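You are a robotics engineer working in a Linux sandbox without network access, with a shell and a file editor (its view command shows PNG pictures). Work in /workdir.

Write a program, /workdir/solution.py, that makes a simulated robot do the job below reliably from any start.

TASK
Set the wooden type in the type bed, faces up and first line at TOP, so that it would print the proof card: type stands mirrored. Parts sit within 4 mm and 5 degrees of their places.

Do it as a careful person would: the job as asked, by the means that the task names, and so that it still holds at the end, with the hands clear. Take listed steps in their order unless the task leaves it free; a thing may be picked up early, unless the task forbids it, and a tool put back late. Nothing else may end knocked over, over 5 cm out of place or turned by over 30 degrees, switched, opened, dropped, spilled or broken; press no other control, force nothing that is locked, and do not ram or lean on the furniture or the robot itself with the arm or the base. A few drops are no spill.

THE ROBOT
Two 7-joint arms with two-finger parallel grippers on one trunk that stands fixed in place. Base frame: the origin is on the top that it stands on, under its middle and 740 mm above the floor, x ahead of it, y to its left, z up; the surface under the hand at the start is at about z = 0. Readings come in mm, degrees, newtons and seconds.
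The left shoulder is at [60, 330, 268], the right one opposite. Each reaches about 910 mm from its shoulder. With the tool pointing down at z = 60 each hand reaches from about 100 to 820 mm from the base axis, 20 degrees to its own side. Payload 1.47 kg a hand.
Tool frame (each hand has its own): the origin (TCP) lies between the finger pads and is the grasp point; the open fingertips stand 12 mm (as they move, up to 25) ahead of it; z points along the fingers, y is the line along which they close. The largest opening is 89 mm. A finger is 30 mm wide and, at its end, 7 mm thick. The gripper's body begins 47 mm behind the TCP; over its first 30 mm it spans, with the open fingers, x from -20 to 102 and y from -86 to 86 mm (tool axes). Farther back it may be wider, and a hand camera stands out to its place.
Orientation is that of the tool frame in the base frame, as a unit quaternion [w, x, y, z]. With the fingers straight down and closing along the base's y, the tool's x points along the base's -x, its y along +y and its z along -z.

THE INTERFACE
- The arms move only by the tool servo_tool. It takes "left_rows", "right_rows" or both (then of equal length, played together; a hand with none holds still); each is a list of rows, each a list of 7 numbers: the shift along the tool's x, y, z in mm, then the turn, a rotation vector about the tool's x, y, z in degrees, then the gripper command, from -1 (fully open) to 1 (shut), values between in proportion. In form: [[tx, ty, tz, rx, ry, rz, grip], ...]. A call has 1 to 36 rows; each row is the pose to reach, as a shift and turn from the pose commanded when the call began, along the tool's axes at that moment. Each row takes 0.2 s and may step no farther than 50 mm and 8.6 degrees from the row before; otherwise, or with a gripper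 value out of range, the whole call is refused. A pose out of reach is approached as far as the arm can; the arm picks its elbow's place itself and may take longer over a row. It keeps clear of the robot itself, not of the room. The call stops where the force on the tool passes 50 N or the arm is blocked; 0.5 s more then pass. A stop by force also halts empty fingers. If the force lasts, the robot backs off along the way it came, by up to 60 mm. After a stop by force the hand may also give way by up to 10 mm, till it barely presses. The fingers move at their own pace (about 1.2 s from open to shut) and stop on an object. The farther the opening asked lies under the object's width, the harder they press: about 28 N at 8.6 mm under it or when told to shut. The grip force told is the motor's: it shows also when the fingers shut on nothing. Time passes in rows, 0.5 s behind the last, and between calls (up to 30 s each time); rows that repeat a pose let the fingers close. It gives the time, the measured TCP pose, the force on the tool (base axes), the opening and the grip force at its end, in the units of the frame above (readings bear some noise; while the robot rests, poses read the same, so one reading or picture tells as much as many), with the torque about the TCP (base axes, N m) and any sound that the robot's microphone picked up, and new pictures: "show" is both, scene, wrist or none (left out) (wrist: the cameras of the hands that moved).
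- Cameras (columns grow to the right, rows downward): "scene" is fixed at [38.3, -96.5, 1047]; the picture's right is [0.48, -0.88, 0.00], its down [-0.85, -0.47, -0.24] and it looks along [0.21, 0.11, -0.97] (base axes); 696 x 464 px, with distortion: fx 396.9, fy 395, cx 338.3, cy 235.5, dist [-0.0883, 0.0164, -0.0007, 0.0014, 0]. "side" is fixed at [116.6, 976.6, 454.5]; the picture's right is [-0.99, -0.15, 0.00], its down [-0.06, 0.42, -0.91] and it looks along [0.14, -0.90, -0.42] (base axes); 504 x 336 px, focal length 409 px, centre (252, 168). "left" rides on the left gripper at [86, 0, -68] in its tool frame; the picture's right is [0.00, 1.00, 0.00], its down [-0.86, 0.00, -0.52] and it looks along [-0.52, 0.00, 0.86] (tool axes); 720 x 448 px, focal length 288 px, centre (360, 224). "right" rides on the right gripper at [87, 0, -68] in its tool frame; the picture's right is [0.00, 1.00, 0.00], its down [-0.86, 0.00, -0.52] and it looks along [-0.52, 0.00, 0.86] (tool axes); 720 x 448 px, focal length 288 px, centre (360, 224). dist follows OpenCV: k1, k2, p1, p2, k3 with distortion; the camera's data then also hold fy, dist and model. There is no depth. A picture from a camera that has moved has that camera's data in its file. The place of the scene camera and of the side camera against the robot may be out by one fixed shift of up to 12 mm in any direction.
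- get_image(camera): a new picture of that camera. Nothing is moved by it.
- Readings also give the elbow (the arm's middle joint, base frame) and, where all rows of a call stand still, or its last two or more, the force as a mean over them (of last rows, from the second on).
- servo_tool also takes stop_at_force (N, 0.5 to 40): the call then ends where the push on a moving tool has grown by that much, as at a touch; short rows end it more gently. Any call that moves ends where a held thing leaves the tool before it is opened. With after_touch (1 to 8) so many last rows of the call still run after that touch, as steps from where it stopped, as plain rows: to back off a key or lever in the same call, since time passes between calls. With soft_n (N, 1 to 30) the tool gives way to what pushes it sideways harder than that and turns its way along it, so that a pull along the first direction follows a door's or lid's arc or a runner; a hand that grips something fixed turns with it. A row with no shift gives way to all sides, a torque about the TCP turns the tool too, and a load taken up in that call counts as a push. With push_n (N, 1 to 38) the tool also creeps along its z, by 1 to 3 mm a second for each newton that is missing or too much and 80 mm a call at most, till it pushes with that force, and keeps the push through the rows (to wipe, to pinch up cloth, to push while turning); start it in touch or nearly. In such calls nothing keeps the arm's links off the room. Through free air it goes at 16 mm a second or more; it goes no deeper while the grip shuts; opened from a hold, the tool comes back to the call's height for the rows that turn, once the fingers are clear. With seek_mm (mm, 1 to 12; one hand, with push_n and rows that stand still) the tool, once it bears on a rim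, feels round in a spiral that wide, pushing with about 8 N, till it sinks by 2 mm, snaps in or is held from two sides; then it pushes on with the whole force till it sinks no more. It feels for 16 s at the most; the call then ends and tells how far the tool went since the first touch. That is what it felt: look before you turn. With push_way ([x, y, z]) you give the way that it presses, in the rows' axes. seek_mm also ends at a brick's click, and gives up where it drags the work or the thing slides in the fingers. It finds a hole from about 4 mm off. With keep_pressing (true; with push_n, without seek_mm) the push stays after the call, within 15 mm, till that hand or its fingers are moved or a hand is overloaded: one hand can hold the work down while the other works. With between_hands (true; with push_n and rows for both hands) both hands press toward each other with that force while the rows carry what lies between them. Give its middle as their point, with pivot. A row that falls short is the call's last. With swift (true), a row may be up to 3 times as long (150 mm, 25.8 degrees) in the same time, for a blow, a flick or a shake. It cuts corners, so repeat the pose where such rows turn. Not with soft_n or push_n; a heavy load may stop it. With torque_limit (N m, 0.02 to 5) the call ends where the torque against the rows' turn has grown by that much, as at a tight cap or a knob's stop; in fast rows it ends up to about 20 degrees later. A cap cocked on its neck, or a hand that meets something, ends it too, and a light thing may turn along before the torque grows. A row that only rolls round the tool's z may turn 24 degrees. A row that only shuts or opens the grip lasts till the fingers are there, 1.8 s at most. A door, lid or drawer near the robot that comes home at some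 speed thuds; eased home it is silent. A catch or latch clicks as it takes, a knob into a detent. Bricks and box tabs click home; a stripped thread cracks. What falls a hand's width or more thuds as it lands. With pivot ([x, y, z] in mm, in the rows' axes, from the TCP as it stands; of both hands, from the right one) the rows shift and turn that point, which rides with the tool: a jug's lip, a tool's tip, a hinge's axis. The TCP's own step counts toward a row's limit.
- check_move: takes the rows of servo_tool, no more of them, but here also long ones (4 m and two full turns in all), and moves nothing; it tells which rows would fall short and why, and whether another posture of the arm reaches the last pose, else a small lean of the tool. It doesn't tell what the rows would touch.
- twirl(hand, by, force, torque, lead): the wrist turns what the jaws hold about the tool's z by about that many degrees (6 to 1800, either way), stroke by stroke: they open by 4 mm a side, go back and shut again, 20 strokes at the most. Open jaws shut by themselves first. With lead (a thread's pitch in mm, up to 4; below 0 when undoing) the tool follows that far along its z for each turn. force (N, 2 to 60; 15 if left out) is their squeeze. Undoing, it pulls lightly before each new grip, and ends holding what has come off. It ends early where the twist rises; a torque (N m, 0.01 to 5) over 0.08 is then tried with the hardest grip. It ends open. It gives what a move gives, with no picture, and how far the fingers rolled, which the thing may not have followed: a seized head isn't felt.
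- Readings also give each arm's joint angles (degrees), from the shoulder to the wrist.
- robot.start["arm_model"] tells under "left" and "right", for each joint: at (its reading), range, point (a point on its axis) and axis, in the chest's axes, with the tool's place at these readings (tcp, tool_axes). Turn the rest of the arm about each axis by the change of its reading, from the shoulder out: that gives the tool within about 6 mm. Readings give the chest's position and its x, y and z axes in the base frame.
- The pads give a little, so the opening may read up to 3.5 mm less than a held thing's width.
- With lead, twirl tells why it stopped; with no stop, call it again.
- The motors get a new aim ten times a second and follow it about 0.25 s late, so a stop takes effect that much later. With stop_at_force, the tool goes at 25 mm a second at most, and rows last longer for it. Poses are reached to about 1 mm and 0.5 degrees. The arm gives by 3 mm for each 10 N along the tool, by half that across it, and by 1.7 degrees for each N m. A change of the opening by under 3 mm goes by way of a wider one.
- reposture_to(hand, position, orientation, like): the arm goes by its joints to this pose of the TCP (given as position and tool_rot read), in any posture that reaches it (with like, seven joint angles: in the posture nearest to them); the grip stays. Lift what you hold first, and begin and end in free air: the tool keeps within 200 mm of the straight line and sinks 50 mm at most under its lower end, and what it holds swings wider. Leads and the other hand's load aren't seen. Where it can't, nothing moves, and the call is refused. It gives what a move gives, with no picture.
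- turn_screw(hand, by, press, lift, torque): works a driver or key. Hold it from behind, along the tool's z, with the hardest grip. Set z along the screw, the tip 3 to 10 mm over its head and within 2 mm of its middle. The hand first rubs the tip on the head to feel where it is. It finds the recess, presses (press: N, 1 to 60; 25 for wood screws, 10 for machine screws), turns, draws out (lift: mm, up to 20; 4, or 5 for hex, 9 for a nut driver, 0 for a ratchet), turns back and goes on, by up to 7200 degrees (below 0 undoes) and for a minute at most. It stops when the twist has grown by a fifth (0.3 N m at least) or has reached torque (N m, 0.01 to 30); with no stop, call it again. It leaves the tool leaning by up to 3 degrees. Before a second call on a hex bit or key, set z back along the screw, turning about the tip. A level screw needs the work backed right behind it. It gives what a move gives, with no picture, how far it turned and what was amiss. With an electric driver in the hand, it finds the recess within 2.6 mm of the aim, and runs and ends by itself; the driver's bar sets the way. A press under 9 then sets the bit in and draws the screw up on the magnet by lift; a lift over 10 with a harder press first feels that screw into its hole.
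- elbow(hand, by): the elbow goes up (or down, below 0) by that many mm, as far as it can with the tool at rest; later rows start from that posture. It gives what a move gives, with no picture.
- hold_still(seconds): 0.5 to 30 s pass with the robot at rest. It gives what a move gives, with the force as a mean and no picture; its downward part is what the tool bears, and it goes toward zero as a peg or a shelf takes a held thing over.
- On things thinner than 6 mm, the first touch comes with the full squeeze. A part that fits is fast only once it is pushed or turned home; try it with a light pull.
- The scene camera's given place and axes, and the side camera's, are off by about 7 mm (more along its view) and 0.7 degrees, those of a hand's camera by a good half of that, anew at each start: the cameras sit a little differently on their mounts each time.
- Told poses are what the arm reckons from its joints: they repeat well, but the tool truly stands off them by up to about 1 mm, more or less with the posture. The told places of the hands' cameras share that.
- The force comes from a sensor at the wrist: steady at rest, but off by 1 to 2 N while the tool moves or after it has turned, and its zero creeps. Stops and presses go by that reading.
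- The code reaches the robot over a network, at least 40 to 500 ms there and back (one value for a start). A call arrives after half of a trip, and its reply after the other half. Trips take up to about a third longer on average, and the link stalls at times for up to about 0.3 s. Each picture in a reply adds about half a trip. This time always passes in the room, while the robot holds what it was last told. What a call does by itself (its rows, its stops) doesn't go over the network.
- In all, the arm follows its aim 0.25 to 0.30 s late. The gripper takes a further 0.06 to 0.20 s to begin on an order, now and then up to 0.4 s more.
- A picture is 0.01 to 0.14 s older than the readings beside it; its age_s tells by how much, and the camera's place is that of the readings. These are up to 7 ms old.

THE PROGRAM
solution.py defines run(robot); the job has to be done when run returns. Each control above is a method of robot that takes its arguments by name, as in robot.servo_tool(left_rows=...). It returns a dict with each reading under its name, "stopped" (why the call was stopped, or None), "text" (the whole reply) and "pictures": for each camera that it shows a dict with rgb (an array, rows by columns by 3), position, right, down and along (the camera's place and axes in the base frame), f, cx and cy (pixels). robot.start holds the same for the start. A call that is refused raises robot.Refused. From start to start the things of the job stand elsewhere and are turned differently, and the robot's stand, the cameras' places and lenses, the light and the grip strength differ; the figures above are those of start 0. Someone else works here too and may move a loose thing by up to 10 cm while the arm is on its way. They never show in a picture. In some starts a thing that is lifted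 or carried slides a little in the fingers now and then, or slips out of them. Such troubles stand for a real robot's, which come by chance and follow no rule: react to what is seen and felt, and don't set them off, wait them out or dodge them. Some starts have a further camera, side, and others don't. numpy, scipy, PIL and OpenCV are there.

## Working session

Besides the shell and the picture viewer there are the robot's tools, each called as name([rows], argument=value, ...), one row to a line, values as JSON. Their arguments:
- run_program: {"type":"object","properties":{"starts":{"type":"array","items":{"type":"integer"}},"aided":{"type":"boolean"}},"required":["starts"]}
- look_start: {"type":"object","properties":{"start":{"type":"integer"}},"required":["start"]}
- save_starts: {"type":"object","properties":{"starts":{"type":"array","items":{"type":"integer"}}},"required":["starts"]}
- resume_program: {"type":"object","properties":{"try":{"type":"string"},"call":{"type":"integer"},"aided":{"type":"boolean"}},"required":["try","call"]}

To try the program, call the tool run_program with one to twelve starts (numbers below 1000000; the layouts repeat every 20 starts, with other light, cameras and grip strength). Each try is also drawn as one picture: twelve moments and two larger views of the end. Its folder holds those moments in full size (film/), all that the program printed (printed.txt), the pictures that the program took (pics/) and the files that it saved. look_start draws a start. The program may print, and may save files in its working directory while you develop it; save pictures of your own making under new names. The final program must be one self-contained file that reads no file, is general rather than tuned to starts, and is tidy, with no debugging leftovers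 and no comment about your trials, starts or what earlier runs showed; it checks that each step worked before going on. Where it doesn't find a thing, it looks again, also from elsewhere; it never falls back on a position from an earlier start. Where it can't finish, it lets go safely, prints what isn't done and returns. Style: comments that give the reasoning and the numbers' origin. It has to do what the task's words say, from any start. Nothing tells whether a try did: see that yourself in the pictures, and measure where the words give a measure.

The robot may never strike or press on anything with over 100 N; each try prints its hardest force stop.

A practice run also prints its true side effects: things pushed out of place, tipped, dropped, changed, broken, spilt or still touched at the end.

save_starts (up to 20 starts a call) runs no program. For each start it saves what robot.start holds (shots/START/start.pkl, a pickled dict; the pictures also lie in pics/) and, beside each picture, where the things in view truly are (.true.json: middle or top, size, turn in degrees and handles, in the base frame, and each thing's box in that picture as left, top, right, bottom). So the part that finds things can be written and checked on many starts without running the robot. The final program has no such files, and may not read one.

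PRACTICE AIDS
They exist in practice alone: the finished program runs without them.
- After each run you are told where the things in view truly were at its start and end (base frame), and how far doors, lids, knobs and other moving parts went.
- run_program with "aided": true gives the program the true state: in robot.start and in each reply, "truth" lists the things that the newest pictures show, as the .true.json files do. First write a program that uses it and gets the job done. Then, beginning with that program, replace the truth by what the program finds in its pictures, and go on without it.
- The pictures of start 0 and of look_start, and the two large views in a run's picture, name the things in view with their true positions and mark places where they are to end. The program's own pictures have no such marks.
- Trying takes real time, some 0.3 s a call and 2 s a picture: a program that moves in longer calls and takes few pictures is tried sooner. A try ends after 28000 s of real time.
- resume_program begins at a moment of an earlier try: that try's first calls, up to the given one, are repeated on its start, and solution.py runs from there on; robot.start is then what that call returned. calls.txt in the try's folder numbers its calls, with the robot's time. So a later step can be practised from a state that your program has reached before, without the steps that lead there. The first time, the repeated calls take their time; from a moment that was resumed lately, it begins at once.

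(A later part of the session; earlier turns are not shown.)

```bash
HOVER = 42.0            # over a grip: the block then shows ahead of the fingertips
CARRY_Z = 37.0          # of a carried block's foot: 8 mm over the type in the bed
PARK = (300.0, 78.0, 290.0)     # reach, bearing to the arm's own side, height: out of the scene camera's way
HAND_CAMERA = np.array([86.0, 0.0, -68.0])


class Unfinished(Exception):
    """The job can't be taken further."""


class Place:
    """Where one letter belongs.  It is pushed along the line toward push (-1, 1, or 0 for the last one)."""

    def __init__(self, sort, line, x, push):
        self.sort, self.line, self.push = sort, line, push
        self.pose = Pose.flat(x, LINE_Y[line], FLOOR_Z + BODY / 2)


def lay_out(line, text):
    """A line's places from left to right.  Type stands mirrored, so the text runs from right to left.

    Blocks are packed toward both ends, which leaves all of the spare room to
    the last one.  That is the widest, so that the fingers fit between its neighbours.
    """
    sorts = text[::-1]
    widths = np.array([WIDTH[sort] for sort in sorts])
    push = np.sign(np.arange(len(sorts)) - widths.argmax())
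    middles = widths.cumsum() - widths / 2 - widths.sum() / 2 + push * SLOT_SPARE / 2
    return [Place(sort, line, x, int(way)) for sort, x, way in zip(sorts, middles, push)]


class Grip:
    """A way to take a block: the pads on the two sides across one of its axes.

    tip is the fingers' height over the block's lowest point, shift their
    offset along the pads, and play their distance from it while open.
    """

    def __init__(self, arm, block, axis, flip, pitch=0.0, tip=TIP_HEIGHT, shift=0.0, play=6.0):
        self.arm, self.block = arm, block
        middle, half = block.box
        self.width = 2 * half[axis]
        self.opening = self.width + 2 * play
        y = flip * middle.R[:, axis]
        x = unit(np.cross(Z, y))
        z = np.cross(x, y)
        R = np.c_[x, y, z] @ turn(1, -pitch)
        depth = abs(z @ middle.R) @ half - tip - FINGER_HALF_WIDTH * abs(np.sin(np.radians(pitch)))
        self.tool = Pose(R, middle.p + z * depth + x * shift - R[:, 2] * tip_ahead(self.width))
        self.hover = self.tool.shifted(Z * HOVER)
        self.held = Block(block.sort, self.tool.inv @ block.pose)
        self.place = None       # where it is to be set, or
        self.up = None          # the block's own direction that is to point up on the table


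class Room:
    """What is known of the things on the table, and what an arm may do among them."""

    def __init__(self, arms):
        self.arms = arms
        self.card = self.bed = None
        self.blocks = []

    def slack(self, arm, tools, opening, held=None, ignore=None):
        """The least room that the arm has to spare at these poses; below 0 it is too close."""
        R, p = np.array([t.R for t in tools]), np.array([t.p for t in tools])
        balls = hand_balls(round(opening))
        if held:
            corners = np.array(list(product((-1, 0, 1), (-1, 0, 1), (-1, 1)))) * (held.box[1] - 4)
            balls = np.vstack([balls, np.c_[held.box[0](corners), np.full(len(corners), 4)]])
        hand = carry(balls, R, p)
        # The fingertips are known to a millimetre, the hand's bulkier parts to a few.
        reach = hand[..., 3] + np.where(balls[:, 3] < 8, 0.8, 4)
        boxes = [block.box for block in self.blocks if block is not ignore and norm(block.pose.p - p).min() < 200]
        if self.bed:
            boxes.append(bed_box(self.bed))
        gaps = [(hand[..., 2] - reach).min()] + [(box_distance(*box, hand[..., :3]) - reach).min() for box in boxes]
        if min(gaps) < -5:
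            return min(gaps)
        joints = arm.postures(tools)
        if not ((joints > JOINT_RANGES[:, 0]) & (joints < JOINT_RANGES[:, 1])).all():
            return -99.0
        if len(tools) > 1 and abs(np.diff(joints[:, 6])).max() > 180:
            return -99.0
        links = arm.link_balls(joints)
        outer = np.concatenate([hand, links[6], links[5]], 1)
        whole = np.concatenate([outer, links[4]], 1)
        other = next(a for a in self.arms if a is not arm)
        gaps += [ball_gap(outer, links[0]) - 10, ball_gap(outer, links[2]) - 10, ball_gap(whole, MAST) - 10,
                 ball_gap(whole[:, whole[0, :, 3] > 6], other.balls()) - 20]
        if self.card:
            gaps.append((card_distance(self.card, whole[..., :3]) - whole[..., 3]).min() - 8)
        return min(gaps)

    def route(self, arm, start, goal, opening, held=None, allow=0.0):
        """A clear path between two poses, as low and direct as may be, or None."""
        a, b = arm.to_polar(start), arm.to_polar(goal)
        # An arm that already stands too close to something may still leave.
        allow = min(allow, max(self.slack(arm, [start], opening, held), -30) - 1)
        for rise, swerve in product((0, 45, 120, 270), (False, True)):
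            over_a, over_b = a.copy(), b.copy()
            over_a[2] = over_b[2] = max(a[2], b[2], min(a[2], b[2]) + rise)
            out_a, out_b = over_a.copy(), over_b.copy()
            if swerve:      # turn in the open ring between the robot's own body and the card
                for corner in (out_a, out_b):
                    corner[0] = np.clip(corner[0], 280, 380)
                    corner[1] = arm.side * max(arm.side * corner[1], -55)
            path = arm.polar_path([a, over_a, out_a, out_b, over_b, b])
            if self.slack(arm, path, opening, held) >= allow:
                return path
        return None

    def hidden(self, view, point, but=None):
        """Whether the robot, the card or a block stands between the camera and a point."""
        sight = np.linspace(point, view.pose.p + 45 * unit(point - view.pose.p), 120)
        if ball_gap(np.c_[sight, np.zeros(len(sight))], np.vstack([MAST] + [arm.balls() for arm in self.arms])) < 10:
            return True
        boxes = [block.box for block in self.blocks if block is not but]
        boxes += [(arm.tool @ arm.held.pose, arm.held.half + 10) for arm in self.arms if arm.held]
        return card_distance(self.card, sight).min() < 10 or any(box_hides(*b, view.pose.p, point) for b in boxes)

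    def observe(self, view):
        """Bring the list of blocks up to date with a picture, and give those that it showed."""
        held = [arm.tool(arm.held.pose.p) for arm in self.arms if arm.held]
        seen = [block for block in find_blocks(view, self.card, self.bed)
                if all(norm(view.project(p) - view.project(block.pose.p)) > 45 for p in held)]
        for new in seen:
            rivals = [old for old in self.blocks if old not in seen
                      and norm((old.pose.p - new.pose.p)[:2]) < 10 + 5 * max(old.grain, new.grain)]
            if all(new.grain < max(1.3 * old.grain, 1.0) for old in rivals):
                self.blocks = [block for block in self.blocks if block not in rivals] + [new]
        for old in [block for block in self.blocks if block not in seen]:
            uv = view.project(old.pose.p + Z * 6 + grid(5, 5, 2.5))
            if view.inside(uv).all() and view.grain(old.pose.p) < max(1.5, old.grain):
                bare = np.median(sample(view.share(WARM), uv)) < 0.04
                if bare and not self.hidden(view, old.pose.p + Z * BODY / 2, old):
                    self.blocks.remove(old)
        return seen


class Compositor:
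    def __init__(self, robot):
        self.robot = robot
        readings = dict(robot.start)
        self.arms = [Arm(robot, name, readings) for name in ('left', 'right')]
        self.room = Room(self.arms)
        self.lines, self.places = (), []
        self.scene_mount = Pose()
        self.active = None          # the arm that is out over the table
        self.failed = []            # grips that the robot couldn't make

    # ---- getting about

    def travel(self, arm, goal, then=(), allow=0.0):
        """Take an arm to a pose by a clear way, if it can also go on through the poses in then."""
        if self.active not in (None, arm):
            self.park(self.active)
        opening = max(arm.width, arm.opening)
        path = self.room.route(arm, arm.aim, goal, opening, arm.held, allow)
        if not path or not arm.can_follow(path + list(then)):
            return False
        self.active = arm
        return arm.follow(path)

    def park(self, arm):
        reach, bearing, height = PARK
        goal = arm.from_polar(reach, arm.side * bearing, height)
        self.active = arm
        if not self.travel(arm, goal):
            # Above the card nothing but the robot is in the way, and it keeps clear of itself.
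            here = arm.to_polar(arm.aim)
            up = np.array([np.clip(here[0], 250, 600), here[1], max(here[2], 330), *here[3:]])
            arm.follow(arm.polar_path([here, up, arm.to_polar(goal)]))
        if not arm.held and arm.opening < FULL_OPENING:
            arm.set_opening(FULL_OPENING)
        arm.raise_elbow()
        self.active = None

    def clear_the_view(self):
        """Park both arms before anything is known, passing over the tallest thing, the card."""
        for arm in sorted(self.arms, key=lambda a: -a.side * a.aim.p[1]):
            arm.go(arm.aim.shifted(Z * max(CARD_HEIGHT + 80 - arm.aim.p[2], 0)))
            self.park(arm)

    def scene_view(self):
        return View(self.robot.get_image(camera='scene')['pictures']['scene'], self.scene_mount)

    def look_down(self, arm, point, height, yaw=None):
        """A picture from straight over a point, or None.  The camera is built in at 31 degrees."""
        R = pointing_down(heading(point - arm.shoulder) if yaw is None else yaw, 20)
        tool = Pose(R, point * (1, 1, 0) + Z * height - R @ HAND_CAMERA)
        return arm.picture() if self.travel(arm, tool) else None

    def sweep(self, arm, stations):
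        """Pictures from over points given as reach and bearing toward the arm's own side."""
        for reach, bearing in stations:
            view = self.look_down(arm, arm.from_polar(reach, arm.side * bearing, 0).p, 320)
            if view:
                yield view

    # ---- finding out

    def read_proof(self, scene):
        def views():
            yield scene
            # A hand camera behind the fingers, tipped up to look ahead.
            for y, arm in product((40, -90, 170), self.arms):
                if self.travel(arm, Pose(pointing_down(180 + 10 * arm.side, -30), (320, arm.side * y, 290))):
                    yield arm.picture()

        found = next(filter(None, map(read_card, views())), None)
        if not found:
            raise Unfinished("the proof card can't be read")
        self.room.card, self.lines = found
        self.places = [lay_out(line, text) for line, text in enumerate(self.lines)]
        print('The proof reads:', ' / '.join(self.lines).replace('*', '(heart)'))

    def locate_bed(self, scene):
        def views():
            yield scene
            for arm in self.arms:
                yield from self.sweep(arm, [(420, -45), (350, -10)])

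        everywhere = (Pose.flat(350, 0), 400, range(0, 360, 4))
        self.room.bed = next(filter(None, (find_bed(view, self.lines, *everywhere) for view in views())), None)
        if not self.room.bed:
            raise Unfinished("the type bed can't be found")

    def calibrate(self, arm):
        """Measure the bed's place and the camera's mount together, from opposite sides of the bed."""
        bed, relief = self.room.bed, bed_relief(self.lines)
        parts = []
        for yaw, height in product((-90 * arm.side, 90 * arm.side, 135 * arm.side, 180), (190,)):
            view = self.look_down(arm, bed.p + turn(2, bed.yaw + 90 + yaw) @ X * 30, height, bed.yaw + 90 + yaw)
            found = view and find_bed(view, self.lines, bed, 45, np.r_[-8:9:2, 172:189:2])
            if found:
                bed = found
                parts.append((view, relief, self.finger_boxes(arm)))
            if len(parts) == 2:
                break
        else:
            raise Unfinished(f"the {arm.name} hand's camera doesn't find the type bed")
        # The mount is out by about 4 mm and 0.4 degrees.
        x, shares = fit_edges(parts, lambda x: [(view.told @ Pose.step(x)).inv @ bed @ Pose.flat(x[6], x[7], 0, x[8])
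                                                for view, *_ in parts],
                              (4, 4, 4, 0.4, 0.4, 0.4, 10, 10, 3), (24, 16, 8, 4, 3, 2))
        arm.mount = Pose.step(x)
        self.room.bed = bed @ Pose.flat(x[6], x[7], 0, x[8])
        return shares

    def survey(self):
        self.clear_the_view()
        scene = self.scene_view()
        self.read_proof(scene)
        by_scene = self.active is None
        self.locate_bed(scene)
        rough = self.room.bed
        for arm in sorted(self.arms, key=lambda a: a is not self.active):
            views = list(self.sweep(arm, [(260, 70), (430, 5), (270, -55)]))
            self.calibrate(arm)
            if by_scene:
                # The scene camera is out by up to 20 mm on the table; the bed shows by how much.
                error, by_scene = self.room.bed.p - rough.p, False
                self.scene_mount = Pose(p=error @ scene.told.R)
                self.room.card = self.room.card.shifted(error)
            for view in views:
                view.pose = view.told @ arm.mount
                self.room.observe(view)
        scene.pose = scene.told @ self.scene_mount
        self.room.observe(scene)

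    def finger_boxes(self, arm):
        return [(arm.tool @ Pose(p=(0, side * (arm.width / 2 + 10), tip_ahead(arm.width) - 48)), np.array([17, 12, 50]))
                for side in (1, -1)]

    def sight_bed(self, arm, view):
        """The bed's pose as this arm reckons here: its told pose is out by up to 1 mm, with the posture."""
        hidden = self.finger_boxes(arm) + [(block.pose, block.half + 2.5) for block in self.room.blocks]
        if arm.held:
            hidden.append((arm.tool @ arm.held.pose, arm.held.half + 3))
        local = view.pose.inv @ self.room.bed
        parts = [(view, bed_relief(self.lines), hidden), (view, BedOutline(), hidden)]
        x, shares = fit_edges(parts, lambda x: [local @ Pose.step(x)] * 2, (1.5, 1.5, 0.7, 0.1, 0.1, 0.4), (6, 4, 2, 2))
        self.shares = shares
        return self.room.bed @ Pose.step(x)

    def observe_bed(self, arm, view):
        """Note the type as it stands against the bed's own edges; gives the bed's pose as sight_bed does."""
        bed = self.sight_bed(arm, view)
        reckoned = view.pose
        view.pose = self.room.bed @ bed.inv @ reckoned
        self.room.observe(view)
        view.pose = reckoned
        return bed

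    def sight_held(self, arm, view):
        """Measure how the block sits in the fingers; False if it isn't recognised there.

        The pads leave it free to slide along them and to turn about their normal.
        """
        held = arm.held
        spread = (3, 0.5, 2, 0.3, 3, 0.4)
        best = fit_block(view, held.sort, arm.tool @ held.pose, spread, (6, 3, 2, 1.5))
        if best.score < 0.93:
            best = max([best] + [fit_block(view, held.sort, arm.tool @ held.pose @ Pose.step([x, 0, z, 0, pitch, 0]),
                                           np.multiply(spread, (2, 1, 2, 1, 3, 1)), (8, 6, 3, 2, 1.5))
                                 for x, z, pitch in product((-9, 0, 9), (0, -6), (-15, 0, 15))], key=lambda b: b.score)
        if best.score > 0.85:
            arm.held = Block(held.sort, arm.tool.inv @ best.pose, best.grain, best.score)
        return best.score > 0.85

    def missing(self):
        wanted = list(''.join(self.lines))
        for block in self.room.blocks:
            if block.sort in wanted:
                wanted.remove(block.sort)
        return wanted

    def search(self):
        """Look for missing blocks: with the scene camera, then with each hand all over its side."""
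        count = len(self.missing())
        if self.active:
            self.park(self.active)
        self.room.observe(self.scene_view())
        stations = [(200, 130), (200, 65), (430, 50), (560, 5), (380, 5), (200, 0), (400, -40), (230, -70)]
        for arm in self.arms:
            if len(self.missing()) < count:
                return True
            for view in self.sweep(arm, stations):
                self.room.observe(view)
                if len(self.missing()) < count:
                    return True
        return False

    # ---- the state of the forme

    def offset(self, block, place):
        """A block's shift from a place in the bed's axes, and its turn from upright."""
        local = self.room.bed.inv @ block.pose
        angle = place.pose.gap(local)[1]
        if block.sort in 'HI':      # these are the same upside down
            angle = min(angle, place.pose.gap(local @ Pose.flat(0, 0, yaw=180))[1])
        return local.p - place.pose.p, angle

    def block_at(self, place):
        """The block that stands in the slot about at a place; the next one will push it up."""
        for block in self.room.blocks:
            shift, angle = self.offset(block, place)
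            if block.sort == place.sort and angle < 5 and (abs(shift) < (8, 3, 3)).all():
                return block
        return None

    def line_state(self, places):
        """A line's set blocks, its places that can be filled next, and the ends of the gap in it."""
        half = slot_length(self.lines[places[0].line]) / 2
        done, ready, gap = [], [], [-half, half]
        for end, push in enumerate((-1, 1)):
            for place in [p for p in places[::-push] if p.push == push]:
                block = self.block_at(place)
                if not block:
                    ready.append(place)
                    break
                done.append(block)
                gap[end] = self.room.bed.inv(block.pose.p)[0] - push * block.half[0]
        if not ready:
            last = next(place for place in places if not place.push)
            block = self.block_at(last)
            done, ready = (done + [block], []) if block else (done, [last])
        return done, ready, gap

    def state(self):
        """The blocks that are still loose, and the places that can be filled next."""
        states = [self.line_state(places) for places in self.places]
        done = [block for state in states for block in state[0]]
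        return [block for block in self.room.blocks if block not in done], [p for state in states for p in state[1]]

    # ---- choosing

    def grip_slack(self, grip):
        if any(arm is grip.arm and max(tool.gap(grip.tool)) < 6 for arm, tool in self.failed):
            return -99.0
        way_down = [grip.hover, grip.tool.shifted(Z * HOVER / 3), grip.tool]
        return self.room.slack(grip.arm, way_down, grip.opening, ignore=grip.block)

    def setting_grips(self, arm, block, place):
        """Grips from which a block can go straight into its place."""
        # The fingers are wider than some blocks, and mustn't stand out over the neighbour.
        beside = self.places[place.line][0 if place.push < 0 else -1] is not place
        shift = max(FINGER_HALF_WIDTH + 2.5 - block.half[0], 0) * place.push * beside
        grips = []
        for (tip, play), flip in product(((TIP_HEIGHT, 6), (TIP_HEIGHT, 3.5), (RIM_Z + 1.5, 5)), (1, -1)):
            grip = Grip(arm, block, 1, flip, 0, tip, shift * flip, play)
            grip.place = place
            home = self.room.bed @ place.pose @ grip.held.pose.inv
            twists = arm.postures([grip.tool, home])[:, 6]
            # Tilting the block into the slot takes a few more degrees of the wrist.
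            if abs(twists[1]) < 156 and not np.isnan(twists[0]):
                grips.append(((tip, -play, abs(twists[0] - twists[1])), grip))
        return [grip for _, grip in sorted(grips, key=lambda g: g[0])]

    def fetching_grips(self, arm, block):
        """Grips to move a block as it lies, the least leaning first."""
        level = [axis for axis in (1, 0, 2) if abs(block.pose.R[2, axis]) < 0.6]
        top = abs(block.pose.R[2]).argmax()
        for pitch, (tip, play), axis, flip in product((0, 12, -12, 22, -22, 30, -30, 38, -38, -46),
                                                      ((6, 6), (6, 3.5), (RIM_Z + 1.5, 5)), level, (1, -1)):
            if tip + FINGER_HALF_WIDTH * abs(np.sin(np.radians(pitch))) < 17:
                grip = Grip(arm, block, axis, flip, pitch, tip, -pitch / 8, play)
                grip.up = np.eye(3)[top] * np.sign(block.pose.R[2, top])
                yield grip

    def choose(self):
        """The next grip: one that sets a block if there is one, else one that brings a block into the open."""
        loose, ready = self.state()
        wanted = [place.sort for place in ready]

        def effort(pair):
            arm, block = pair
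            reach = norm((block.pose.p - arm.shoulder)[:2])
            return norm(block.pose.p - arm.aim.p) + 600 * (arm is not self.active) + 15 * max(reach - 520, 0)

        pairs = sorted(product(self.arms, loose), key=effort)
        # Brushing a loose neighbour by a hair does no harm, if there is no better way.
        for allow in (0.0, -2.0, -4.0):
            for far in (False, True):
                near = [(a, b) for a, b in pairs if (norm((b.pose.p - a.shoulder)[:2]) > 620) == far]
                for (arm, block), place in product(near, ready):
                    if block.sort == place.sort and block.face_up:
                        for grip in self.setting_grips(arm, block, place):
                            if self.grip_slack(grip) > allow:
                                return grip, allow
                for arm, block in near:
                    if block.sort in wanted:
                        for grip in self.fetching_grips(arm, block):
                            if self.grip_slack(grip) > allow and self.free_spot(arm, grip.hover, grip.held, grip.up):
                                return grip, allow
        return None, 0.0

    def free_spot(self, arm, start, held, up):
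        """A tool pose that stands the held block on open table near the bed, with its side up on top."""
        room = self.room
        spots = room.bed(grid(300, 240, 20)).reshape(-1, 3)
        reach = norm((spots - arm.shoulder)[:, :2])
        # Room for open fingers all round, and for the whole hand beside the card and the robot.
        room_there = np.min([box_distance(*bed_box(room.bed), spots) - 50, card_distance(room.card, spots) - 110,
                             -room.card.inv(spots)[:, 1], 320 - norm(spots - room.bed.p), norm(spots) - 210,
                             reach - 250, 520 - reach]
                            + [norm((spots - other.shoulder)[:, :2]) - 200 for other in self.arms]
                            + [norm((spots - block.pose.p)[:, :2]) - 75 for block in room.blocks], axis=0)
        rising = start.R @ held.pose.R @ up
        level = from_rotvec(unit(np.cross(rising, Z)) * np.degrees(np.arccos(min(rising[2], 1)))) @ start.R
        middle, half = held.box
        cost = norm(spots - start.p) - 4 * room_there.clip(max=15) - 30 * room_there.clip(max=0)
        for spot in spots[[k for k in cost.argsort()[:40:4] if room_there[k] > -20]]:
            for twist in (0, 40, -40, 80, -80, 120, -120, 180):
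                R = turn(2, heading(spot - arm.shoulder) - heading(start.p - arm.shoulder) + twist) @ level
                tool = Pose(R, spot + Z * (half @ abs(up)) - R @ middle.p)
                if room.slack(arm, [tool.shifted(Z * HOVER), tool], 2 * half @ abs(middle.R[1]) + 12) > 0:
                    return tool
        return None

    # ---- handling

    def take(self, grip):
        """Grip a block from the hover over it and lift it; False if it isn't then in the fingers."""
        arm = grip.arm
        if abs(arm.opening - grip.opening) > 1:
            arm.set_opening(grip.opening)
        if arm.go(grip.tool.shifted(Z * 24)) and arm.go(grip.tool, mm=5, stop_at_force=7):
            arm.set_opening(0)
            if abs(arm.width - grip.width) < 4:
                self.room.blocks.remove(grip.block)
                # Closing centres the block between the pads and squares it to them.
                off = (arm.tool.inv @ grip.block.pose).p - grip.held.pose.p
                arm.held = Block(grip.block.sort, grip.held.pose.shifted(off * (1, 0, 1)))
                arm.go(grip.hover, mm=15)
                return self.still_held(arm)
            arm.set_opening(grip.opening)
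        arm.go(arm.aim.shifted(Z * (grip.hover.p[2] - arm.aim.p[2])))
        return False

    def still_held(self, arm):
        middle, half = arm.held.box
        if arm.width < 2 * half @ abs(middle.R[1]) - 5:
            print(f'The {arm.held.sort} slipped out of the fingers.')
            arm.held = None
        return arm.held is not None

    def release(self, arm, play):
        """Open, note where the block was left, and rise."""
        block = Block(arm.held.sort, arm.tool @ arm.held.pose, grain=1.0)
        arm.set_opening(arm.width + 2 * play)
        arm.held = None
        self.room.blocks.append(block)
        arm.go(arm.aim.shifted(Z * HOVER), mm=12)
        return block

    def put_down(self, arm, up):
        """Stand the held block on open table."""
        tool = self.free_spot(arm, arm.aim, arm.held, up)
        if not tool or not self.travel(arm, tool.shifted(Z * HOVER), [tool]):
            if self.still_held(arm):
                raise Unfinished('there is no way to a free spot on the table')
            return
        arm.go(tool.shifted(Z * 26))
        arm.go(tool.shifted(Z * 4), mm=5, stop_at_force=5) and arm.go(tool.shifted(Z * -2), mm=1, stop_at_force=4)
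        self.release(arm, 6)

    def insertion(self, place, x, wall):
        """A block's poses in the bed's frame for putting it in at x, first against one wall (1 or -1).

        At 8 degrees the other lower edge is 5 mm higher, so it clears its rim
        while the leading edge, 2 mm inside its own, dips 2.5 mm into the slot.
        """
        def leading_edge(y, z, tilt):
            return (Pose(turn(0, -wall * tilt), (x, LINE_Y[place.line] + wall * (SLOT_WIDTH / 2 + y), z))
                    @ Pose(p=(0, -wall * DEPTH / 2, BODY / 2)))

        # 1 mm past the wall makes sure of touching it, with about 3 N.
        return [leading_edge(-2.2, FLOOR_Z + BODY + RELIEF + 2, 8), leading_edge(-2.2, RIM_Z + 2, 8),
                leading_edge(-2.2, RIM_Z - 2.5, 8), leading_edge(1, RIM_Z - 2.5, 8), leading_edge(1, RIM_Z - 3.5, 0),
                leading_edge((DEPTH - SLOT_WIDTH) / 2, FLOOR_Z + 2, 0)]

    def set_block(self, arm, place):
        """Carry the held block to its place and put it in; True if it went home."""
        room = self.room
        for attempt in range(4):
            gap = self.line_state(self.places[place.line])[2]
            over = room.bed @ place.pose.shifted(Z * (CARRY_Z - FLOOR_Z) - X * 4 * place.push) @ arm.held.pose.inv
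            if not self.travel(arm, over):
                if self.still_held(arm):
                    continue
                return False
            view = arm.picture()
            if not self.sight_held(arm, view):
                break
            bed = self.observe_bed(arm, view)
            gap = self.line_state(self.places[place.line])[2]
            spare = gap[1] - gap[0] - WIDTH[place.sort]
            x = np.mean(gap) + place.push * max(spare / 2 - 4, 0)
            ways = [[bed @ pose @ arm.held.pose.inv for pose in self.insertion(place, x, wall)] for wall in (-1, 1)]
            home = bed @ place.pose.shifted(X * (0 if place.push else x - place.pose.p[0])) @ arm.held.pose.inv
            slacks = [room.slack(arm, [room.bed @ bed.inv @ t for t in way + [home]], arm.width) for way in ways]
            if max(slacks) < -0.8:
                break
            tilted, low, dipped, touching, upright, sunk = ways[attempt % 2 if min(slacks) > -0.8 else np.argmax(slacks)]
            path = between(arm.aim, tilted, 5, 3) + between(tilted, low, 3) + between(low, dipped, 1) + [dipped]
            if arm.follow(path, stop_at_force=5):
                path = (between(dipped, touching, 1.2) + [touching] + between(touching, upright, 2, 1.5)
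                        + between(upright, sunk, 1.2) + [sunk])
                if arm.follow(path, stop_at_force=14) and arm.tool.p[2] < sunk.p[2] + 2:
                    if place.push:
                        arm.go(home.shifted(Z * 2 + bed.R @ X * 0.5 * place.push), mm=1.2, stop_at_force=6)
                    arm.go(arm.aim.shifted(Z * (home.p[2] - 0.8 - arm.aim.p[2])), mm=1, stop_at_force=5)
                    self.release(arm, 3.5)
                    self.observe_bed(arm, arm.picture())
                    return self.block_at(place) is not None
            if not self.still_held(arm):
                return False
            arm.go(arm.aim.shifted(Z * (over.p[2] + 3 - arm.aim.p[2])), mm=8)
        if self.still_held(arm):
            self.put_down(arm, Z)
        return False

    def compose(self):
        fresh = []
        for _ in range(150):
            if not self.state()[1]:
                return
            grip, allow = self.choose()
            if not grip:
                if not (self.missing() and self.search()):
                    raise Unfinished("the blocks that are needed next can't be found or reached")
                continue
            arm = grip.arm
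            distance, angle = arm.aim.gap(grip.hover)
            if grip.block in fresh and distance < 25 and angle < 15:
                fresh = []
                if not self.take(grip):
                    continue
                if grip.place:
                    self.set_block(arm, grip.place)
                else:
                    self.put_down(arm, grip.up)
                continue
            # Things may have been moved meanwhile, so a block is looked at right before it is taken.
            if self.active not in (None, arm):
                self.park(self.active)
            if arm.opening > grip.opening + 1:
                arm.set_opening(grip.opening)
            arm.opening = grip.opening
            if self.travel(arm, grip.hover, [grip.tool], allow):
                fresh = self.room.observe(arm.picture())
                if grip.block in self.room.blocks:
                    self.room.blocks.remove(grip.block)
            else:
                self.failed.append((arm, grip.tool))
        raise Unfinished('too many steps went wrong')


def run(robot):
    job = Compositor(robot)
    try:
        job.survey()
        job.compose()
    except (Unfinished, robot.Refused) as why:
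        print('Not finished:', why)
    if job.active:
        job.park(job.active)
E
python3 - <<'E'
p='/workdir/src/2_vision.py';s=open(p).read()
s=s.replace('''def card_distance(card''','''class BedOutline(Relief):
    """The outer edges of the bed's top, where its walls and the plate under them are out of sight."""

    def __init__(self):
        super().__init__([rectangle(-BED_HALF_WIDTH, BED_HALF_WIDTH, BED_FOOT, BED_HEAD)], RIM_Z, RIM_Z, 4, 5, BROWN)

    def edges(self, eye):
        away = ((eye - self.points) * self.outward).sum(1) < -10
        return self.points[away], self.tangents[away], self.outward[away]


def card_distance(card''')
s=s.replace('''or grain > 5:
            continue''','''or grain > 4 or norm(place.p - bed.p) > 600:
            continue''')
s=s.replace('''        if best and best.score > 0.85:
''','''        # A half-hidden face can pass for another where it is only a dozen pixels high.
        if best and best.score > (0.88 if grain < 1.8 else 0.965):
''')
open(p,'w').write(s)
E
cat > debug.py <<'E'


# ======================= development harness (not part of the final program)
import pickle as _pk, time as _tm, traceback as _tb
np.set_printoptions(suppress=True, precision=1, linewidth=200)
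_run = run
_LOG = []
_F = open('trace.txt', 'w')
def _p(*a):
    print(*a, file=_F, flush=True)
class _Spy:
    def __init__(s, r):
        s._r = r; s.start = r.start; s.Refused = r.Refused; s.n = 0; s.last = r.start
    def __getattr__(s, name):
        def f(**kw):
            try: r = getattr(s._r, name)(**kw)
            except s.Refused as e:
                _p('   REFUSED', name, e); raise
            s.n += 1
            if name == 'get_image':
                c = kw['camera']; pic = dict(r['pictures'][c]); pic['png'] = cv2.imencode('.jpg', pic.pop('rgb')[..., ::-1], [cv2.IMWRITE_JPEG_QUALITY, 95, cv2.IMWRITE_JPEG_SAMPLING_FACTOR, cv2.IMWRITE_JPEG_SAMPLING_FACTOR_444])[1]
                J = _J[0]; P = lambda p: p and (p.R, p.p)
                _LOG.append(dict(n=s.n, cam=c, pic=pic, truth=r.get('truth'), state={k: v for k, v in s.last.items() if k not in ('pictures', 'arm_model', 'text', 'truth')},
                                 mounts={a.name: P(a.mount) for a in J.arms}, held={a.name: a.held and (a.held.sort, P(a.held.pose)) for a in J.arms},
                                 bed=P(J.room.bed), card=P(J.room.card), blocks=[(b.sort, P(b.pose), b.grain) for b in J.room.blocks]))
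                _p(f'   #{s.n} pic {c}')
            elif name == 'check_move':
                if 'fall short' in r['text']: _p(f'   #{s.n} CHECK', r['text'][:400])
            else:
                s.last = r
                h = kw.get('hand') or ('left' if 'left_rows' in kw else 'right')
                _p(f"   #{s.n} {name[:5]} {h[0]} n={len(kw.get(h + '_rows', []))} t={r['clock']} {r[h + '_position']} F={r[h + '_contact_force']} w={r[h + '_width']}/{r[h + '_grasp_force']} q={np.round(r[h + '_joint angles']).astype(int).tolist()}",
                   ('STOP ' + r['stopped'][:130]) if r['stopped'] else '', [('SOUND', k, v) for k, v in r.items() if 'sound' in k or 'heard' in k] or '')
            return r
        return f
_J = []
def _d(o):
    if isinstance(o, Arm): return o.name
    if isinstance(o, Pose): return f'{o.p}@{o.yaw:.1f}'
    if isinstance(o, Place): return f'{o.sort}/L{o.line}/{o.push}'
    if isinstance(o, Block): return f'{o.sort}{_d(o.pose)}' + ('' if o.face_up else f'up{o.pose.R[2]}') + f'g{o.grain:.1f}s{o.score:.2f}'
    if isinstance(o, Grip): return f'Grip({o.arm.name} {_d(o.block)} tool {_d(o.tool)} z{o.tool.R[:, 2]} open {o.opening} -> {_d(o.place) if o.place else o.up})'
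    if isinstance(o, (list, tuple)): return '(' + ', '.join(map(_d, o)) + ')'
    if isinstance(o, View): return 'view'
    if isinstance(o, float): return f'{o:.2f}'
    return str(o)
def _wrap(cls, name, after=None):
    f = getattr(cls, name, None)
    if not f: return
    def g(self, *a, **k):
        t = _tm.process_time(); h0 = a and isinstance(a[0], Arm) and a[0].held
        r = f(self, *a, **k)
        _p(f'{name}{_d(a)} = {_d(r)} [{_tm.process_time() - t:.1f}s]', after(self, a, r, h0) if after else '')
        return r
    setattr(cls, name, g)
_six = lambda p: np.array2string(np.r_[p.p, to_rotvec(p.R)], precision=2)
for _n in ('choose', 'take', 'set_block', 'put_down', 'search', 'park', 'examine', 'recover', 'put_in', 'proofread', 'check_card', 'line_up', 'look_at'): _wrap(Compositor, _n)
_wrap(Compositor, 'calibrate', lambda s, a, r, h: f'mount {_six(a[0].mount)} bed {_d(s.room.bed)}')
_wrap(Compositor, 'survey', lambda s, a, r, h: f'card mid {_d(s.room.card @ Pose(p=Y * 81.5))} missing {s.missing()} {_d(s.room.blocks)}')
_wrap(Compositor, 'sight_bed', lambda s, a, r, h: f'd {_six(s.room.bed.inv @ r)}')
_wrap(Compositor, 'sight_held', lambda s, a, r, h: f'{h.sort} d {_six(h.pose.inv @ a[0].held.pose)} s {a[0].held.score:.3f}')
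_wrap(Compositor, 'observe_bed', lambda s, a, r, h: 'FORME ' + ' '.join(f'{p.sort}{s.offset(s.block_at(p), p)[0][:2]}' for L in s.places for p in L if s.block_at(p)))
_wrap(Room, 'observe')
_init = Compositor.__init__
def _i(self, r):
    _J.append(self); _init(self, r)
Compositor.__init__ = _i
def run(robot):
    t = _tm.time()
    try: _run(_Spy(robot))
    finally:
        _pk.dump(_LOG, open('log.pkl', 'wb')); J = _J[0]
        print(f'real {_tm.time() - t:.0f} s; BED', J.room.bed and (round(float(J.room.bed.p[0]), 1), round(float(J.room.bed.p[1]), 1), round(float(J.room.bed.yaw), 2)))
E
cd ..; ./build.sh debug; cd dev; cat > t2.py <<'E'
# offline dry run of the planner on true layouts
from common import load,truth
from t1 import srt
import pickle,time,sys
from sol import *
np.set_printoptions(suppress=True,precision=0,linewidth=170)
beds=pickle.load(open('beds.pkl','rb'))
class Fake:
    class Refused(Exception):pass
def setup(s):
    d=load(s);T=truth(s);tc=[t for t in T if 'card' in t['name']][0]
    r=Fake();r.start=d;J=Compositor(r)
    J.room.card=Pose.flat(*tc['centre'][:2],0,tc['yaw'])@Pose(p=-81.5*Y)
    b=beds[s];J.room.bed=Pose.flat(b[0],b[1],0,b[3] if b[3]<0 else b[3]-180)
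    J.lines=('CRAFT','WITH*','HEART');J.places=[lay_out(i,t) for i,t in enumerate(J.lines)]
    J.room.blocks=[Block(srt(t),Pose.flat(*t['centre'][:2],BODY/2,t['yaw']),1) for t in T if 'block' in t['name']]
    for a in J.arms: park(a)
    return J
def put(a,t,w=49):
    a.aim=t;q=Rotation.from_matrix(t.R).as_quat();a.readings.update({a.name+'_position':t.p,a.name+'_tool_rot':[q[3],*q[:3]],a.name+'_width':w,a.name+'_joint angles':a.postures([t])[0]*a.signs})
def park(a): put(a,a.from_polar(PARK[0],a.side*PARK[1],PARK[2]))
def dry(J):
    out=[];ok=True
    while J.state()[1] and len(out)<45:
        g,al=J.choose()
        if not g: out.append('STUCK '+str([(b.sort,b.pose.p) for b in J.state()[0]]));return False,out
        a=g.arm
        if J.active not in (None,a): park(J.active)
        J.active=a
        r1=J.room.route(a,a.aim,g.hover,g.opening,None,al);J.room.blocks.remove(g.block)
        if g.place: t=J.room.bed@g.place.pose@g.held.pose.inv;h=t.shifted(Z*31)
        else: t=J.free_spot(a,g.hover,g.held,g.up);h=t.shifted(Z*HOVER)
        r2=J.room.route(a,g.hover,h,g.width,g.held)
        for r in (r1,r2):
            if r:
                for u,v in zip(r,r[1:]):
                    d,an=u.gap(v); assert d<49 and an<8.5,(d,an)
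        J.room.blocks.append(Block(g.block.sort,t@g.held.pose,1));put(a,h)
        out.append(a.name[0]+g.block.sort+('' if g.place else f'(fetch {np.degrees(np.arccos(min(1,-g.tool.R[2,2]))):.0f})')+(f'[{al}]' if al else '')+('' if r1 else '!R1')+('' if r2 else '!R2')+(f'^{max(t.p[2] for t in r2):.0f}' if r2 and max(t.p[2] for t in r2)>90 else '')+('~' if g.opening-g.width<11 else ''))
        ok&=bool(r1 and r2)
    return ok and len(out)<45,out
if __name__=='__main__':
  for s in range(20):
    t=time.time();ok,out=dry(setup(s));print(s,f'{time.time()-t:.0f}s',' '.join(out))
E
python3 t2.py
```

```text
0 1s lH lC lT lR rF rT rA(fetch 12) rA lR(fetch 12) lR lE(fetch 22) lE lA l*(fetch 22) l* lH rT(fetch 30) rT rI lW
1 1s l* lH lT lF lC lH lR lA rE!R1 rT(fetch 22) rT rI rT(fetch 12) rT lR(fetch 12) lR lA lW(fetch 22) lW
2 1s l* lH lT lF~ rH rT rI~ rT rR rE rA lW lC(fetch 12) lC lR lA
3 1s rC rT rF rH lR lT~ lA lE lR l*(fetch 12) l* lH(fetch 22) lH lT rI lW rA(fetch 12) rA
4 1s lT lT lR lF rH rC(fetch 30) rC lR lA lE(fetch 0)~ lE lA l*(fetch 0) l* lH(fetch 22) lH rT rI lW(fetch 12) lW
5 1s lH l* lC lT lR lT lR lH rF rA rT(fetch 30) rT rI lW lE(fetch 12) lE lA
6 1s rT r* rF~ rC rR rA rH rH(fetch 22) rH rE rT(fetch 30) rT rI lW lT(fetch 12) lT lR(fetch 12) lR rA(fetch 12) rA
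7 1s l* lH lH lT lF lE lT(fetch 30) lT lI(fetch 12) lI lW lC(fetch 30) lC lR lA lT(fetch 22) lT lR lA
8 1s lH lT lC lT lR lR l* lE lA rF lA lH(fetch 0) lH rT rI(fetch 12) rI lW(fetch 30) lW
9 1s rT rT~ rC rF rH r* rE rH rR rA rT(fetch 30) rT rI(fetch 22) rI rW lR(fetch 0) lR lA
10 1s rH rE rC rR rT rF rA lT l* lR(fetch 12) lR lA lH(fetch 22) lH rT(fetch 12) rT rI lW(fetch 22) lW
11 1s rT rF rH rE rC rR lA lT lR l*(fetch 22) l* lH(fetch 22) lH lT lI(fetch 12) lI lW rA(fetch 12) rA
12 2s rT rF rH(fetch 0) rH!R2 lE!R1 lC(fetch 12) lC lR rA rT(fetch 30) rT rR rA(fetch 0) rA l*(fetch 30) l* rH(fetch 12) rH lT(fetch 12) lT rI lW
13 1s lT l* lC lH lR lT rF rT rA lR lH(fetch 22) lH lE lA(fetch 22) lA lI(fetch 12) lI lW
14 1s rC rT rR rH rT rF lR lE l*(fetch 22) l* lH lT rI lW lA(fetch 30) lA rA(fetch 12) rA
15 1s rT~ rT rR rF r* rC(fetch 22) rC rR rA rH(fetch 0) rH rT(fetch 12) rT rI rW rH(fetch 22) rH rE rA
16 1s rT rH rF rT rR r* rE rA lH lT lI lW rC(fetch 30) rC rR lA
17 1s l* lT lT lR lH rC rF rR rA rH(fetch 12) rH rE rA(fetch 12) rA rT(fetch 12) rT rI rW
18 1s l* lT lH lT lC lR rT rH rE lR lA rI(fetch 30) rI lW lF(fetch 12) lF rA
19 1s rC rH rT rT rR rE lR lA l*(fetch 12) l* lH(fetch 22) lH rT rI lW rF(fetch 12) rF rA(fetch 22) rA
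```

```bash
cd /workdir && ls && wc -l src/*.py && cat build.sh && cat src/1_things.py
```

```text
build.sh
dev
out
pics
runs
shots
solution.py
src
start0
  184 src/1_things.py
  439 src/2_vision.py
  228 src/3_arm.py
  612 src/4_job.py
   73 src/debug.py
 1536 total
#!/bin/sh
cd /workdir; cat src/[1-9]_*.py > dev/sol.py
if [ "$1" = final ]; then cp dev/sol.py solution.py; elif [ "$1" = debug ]; then cat dev/sol.py src/debug.py > solution.py; fi
"""Set wooden type in the type bed so that it would print the proof card.

The card is read, the bed and the loose blocks are found, and every line is
filled in mirrored order from its two ends inward.  A block is gripped across
its body, so that the fingers stand over the bars between the lines.  A slot is
under 1 mm wider than a block, about as much as the arm's joints stick, so the
block goes in as a person would put it in: tilted, one edge against a wall,
then upright.  Blocks that can't be gripped that way where they lie (beside
the robot or the card, or fallen over) are first moved to open table.

Lengths are in mm and angles in degrees, in the base frame unless said otherwise.
"""
from functools import cache, cached_property
from itertools import product

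import cv2
import numpy as np
from scipy.spatial.transform import Rotation

# ---------------------------------------------------------------- the things
# Sizes are measured on the things themselves: outlines in close pictures,
# heights by touch, a block's depth by the opening of the fingers.

# A block's frame: origin in the middle of its wooden body, z out of the face,
# y toward the head of the letter, x along the line.
WIDTH = {'A': 35, 'C': 33, 'E': 26, 'F': 25, 'H': 32, 'I': 14, 'R': 31, 'T': 29, 'W': 47, '*': 39}
DEPTH, BODY, RELIEF = 37.0, 21.0, 2.0
# Outlines of the raised faces, mirrored as they stand on the blocks ('*' is the
# heart).  Rings run anticlockwise round the ink; '|' begins a counter.
FACES = {
    'A': '-4.5,16 -15.5,-16 -8.1,-16 -6.2,-10.4 6.2,-10.4 8.1,-16 15.5,-16 4.5,16 | 0,7 3.8,-4.2 -3.8,-4.2',
    'C': '-1.5,16 -5.9,15.2 -9.5,13.2 -12.9,9.5 -14.4,5.1 -7.1,5.1 -4.4,7.9 -1.3,9 3.1,8.1 5.2,6.3 6.7,3 7,-1.1 '
         '5.8,-5.2 3.2,-7.9 0.6,-8.8 -3.2,-8.4 -7.3,-5 -14.4,-5 -12.9,-9.4 -9.2,-13.3 -5,-15.4 0.1,-16 4.7,-15.1 '
         '8,-13.3 10.5,-11.1 13.2,-6.7 14.4,0.1 13.3,6.4 10.6,11 8,13.3 2.6,15.7',
    'E': '-11,16 -11,9.8 2.5,9.8 2.5,3.1 -9.6,3.1 -9.6,-2.8 2.5,-2.8 2.5,-9.8 -11,-9.8 -11,-16 11,-16 11,16',
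    'F': '-10.5,16 -10.5,9.8 2.7,9.8 2.7,3 -7.2,3 -7.2,-3 2.7,-3 2.7,-16 10.5,-16 10.5,16',
    'H': '-14,16 -14,-16 -6.2,-16 -6.2,-3 6.2,-3 6.2,-16 14,-16 14,16 6.2,16 6.2,3.4 -6.2,3.4 -6.2,16',
    'I': '-3.9,16 -3.9,-16 3.9,-16 3.9,16',
    'R': '-10.4,13 -13,8.9 -13.3,3.5 -11.7,0.2 -9.6,-1.7 -6,-3.5 -13.5,-16 -4.5,-16 2.6,-4 5,-4 5,-16 13.4,-16 '
         '13.4,16 -2.2,16 -7.3,14.9 | -4.4,7.8 -1.8,9.5 5,9.5 5,1.6 -2.8,1.9 -4.9,4.6',
    'T': '-12.5,16 -12.5,9.8 -4,9.8 -4,-16 4,-16 4,9.8 12.5,9.8 12.5,16',
    'W': '-21.5,16 -13.8,-16 -4.8,-16 0,3.5 4.8,-16 13.8,-16 21.5,16 13.7,16 9.3,-6 4.1,16 -4.1,16 -9.4,-6 -13.8,16',
    '*': '11.7,14.9 8.4,15.3 5.9,14.9 2.7,13.1 0,10 -2.7,13.1 -5.9,14.9 -8.4,15.3 -11.7,14.9 -14.6,13 -17,9.9 '
         '-17.5,6.2 -16.7,3.1 -14.7,0 -4.5,-9.9 0,-15.6 4.5,-9.9 14.7,0 16.7,3.1 17.5,6.2 17,9.9 14.6,13',
}

# The bed's frame: origin on the table under the middle line, y toward TOP,
# x to the right as TOP is read.
BED_HALF_WIDTH, BED_FOOT, BED_HEAD = 104.0, -101.7, 112.0
FLOOR_Z, RIM_Z = 6.0, 14.0
LINE_Y = (61.0, 0.0, -61.0)
SLOT_WIDTH = 38.0
SLOT_SPARE = 4.0            # a slot is this much longer than its line of type

# The card's frame: origin in the middle of its lower edge, x as it is read,
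# y level and to its back.  It shows the lines enlarged.
CARD_HALF_WIDTH, CARD_DEPTH, CARD_HEIGHT, CARD_SLOPE = 150.0, 163.0, 213.0, 62.0
PROOF_SCALE = 1.27
PROOF_LINES = (192.0, 115.5, 38.5)      # middles of the lines, up the slope

X, Y, Z = np.eye(3)


def turn(axis, degrees):
    """Rotation matrices about the x, y or z axis (0, 1, 2), one for each angle."""
    a = np.radians(degrees)
    i, j = (axis + 1) % 3, (axis + 2) % 3
    m = np.zeros(np.shape(a) + (3, 3))
    m[..., axis, axis] = 1
    m[..., i, i] = m[..., j, j] = np.cos(a)
    m[..., j, i] = np.sin(a)
    m[..., i, j] = -np.sin(a)
    return m


def from_rotvec(degrees):
    return Rotation.from_rotvec(degrees, degrees=True).as_matrix()


def to_rotvec(matrix):
    return Rotation.from_matrix(matrix).as_rotvec(degrees=True)


def wrap(degrees):
    return (degrees + 180) % 360 - 180


def heading(v):
    return np.degrees(np.arctan2(v[1], v[0]))


def norm(v):
    return np.linalg.norm(v, axis=-1)


def unit(v):
    return v / np.maximum(norm(v), 1e-9)[..., None]


class Pose:
    """A rigid frame: its axes are the columns of R, its origin is p."""

    def __init__(self, R=np.eye(3), p=(0, 0, 0)):
        self.R, self.p = np.array(R, float), np.array(p, float)

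    @classmethod
    def flat(cls, x, y, z=0.0, yaw=0.0):
        return cls(turn(2, yaw), (x, y, z))

    @classmethod
    def step(cls, six):
        """From a shift and a rotation vector."""
        return cls(from_rotvec(six[3:6]), six[:3])

    def __matmul__(self, other):
        return Pose(self.R @ other.R, self.R @ other.p + self.p)

    def __call__(self, points):
        return np.asarray(points) @ self.R.T + self.p

    def shifted(self, by):
        return Pose(self.R, self.p + by)

    def gap(self, other):
        """Distance and angle to another pose."""
        return norm(self.p - other.p), norm(to_rotvec(self.R.T @ other.R))

    @property
    def inv(self):
        return Pose(self.R.T, -self.R.T @ self.p)

    @property
    def yaw(self):
        return heading(self.R[:, 0])


def box_distance(pose, half, points):
    """Signed distance of points from a box."""
    d = abs(pose.inv(points)) - half
    return norm(np.maximum(d, 0)) + np.minimum(d.max(-1), 0)


def box_hides(pose, half, eye, points):
    """Whether a box stands between the eye and each point."""
    start = pose.inv(eye)
    way = pose.inv(points) - start + 1e-9
    a, b = (-half - start) / way, (half - start) / way
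    enter, leave = np.minimum(a, b).max(-1), np.maximum(a, b).min(-1)
    return (enter < leave) & (enter < 1) & (leave > 0)


def half_size(sort):
    return np.array([WIDTH[sort], DEPTH, BODY]) / 2


@cache
def rings(sort):
    return [np.array([pair.split(',') for pair in ring.split()], float) for ring in FACES[sort].split('|')]


def slot_length(line):
    return sum(WIDTH[sort] for sort in line) + SLOT_SPARE


class Block:
    """One piece of type as last seen; grain is the size of a pixel on it."""

    def __init__(self, sort, pose, grain=0.0, score=1.0):
        self.sort, self.pose, self.grain, self.score = sort, pose, grain, score

    @property
    def half(self):
        return half_size(self.sort)

    @property
    def box(self):
        """Pose and half size of the box round body and raised face."""
        return self.pose @ Pose(p=Z * RELIEF / 2), self.half + Z * RELIEF / 2

    @property
    def face_up(self):
        return self.pose.R[2, 2] > 0.99
```

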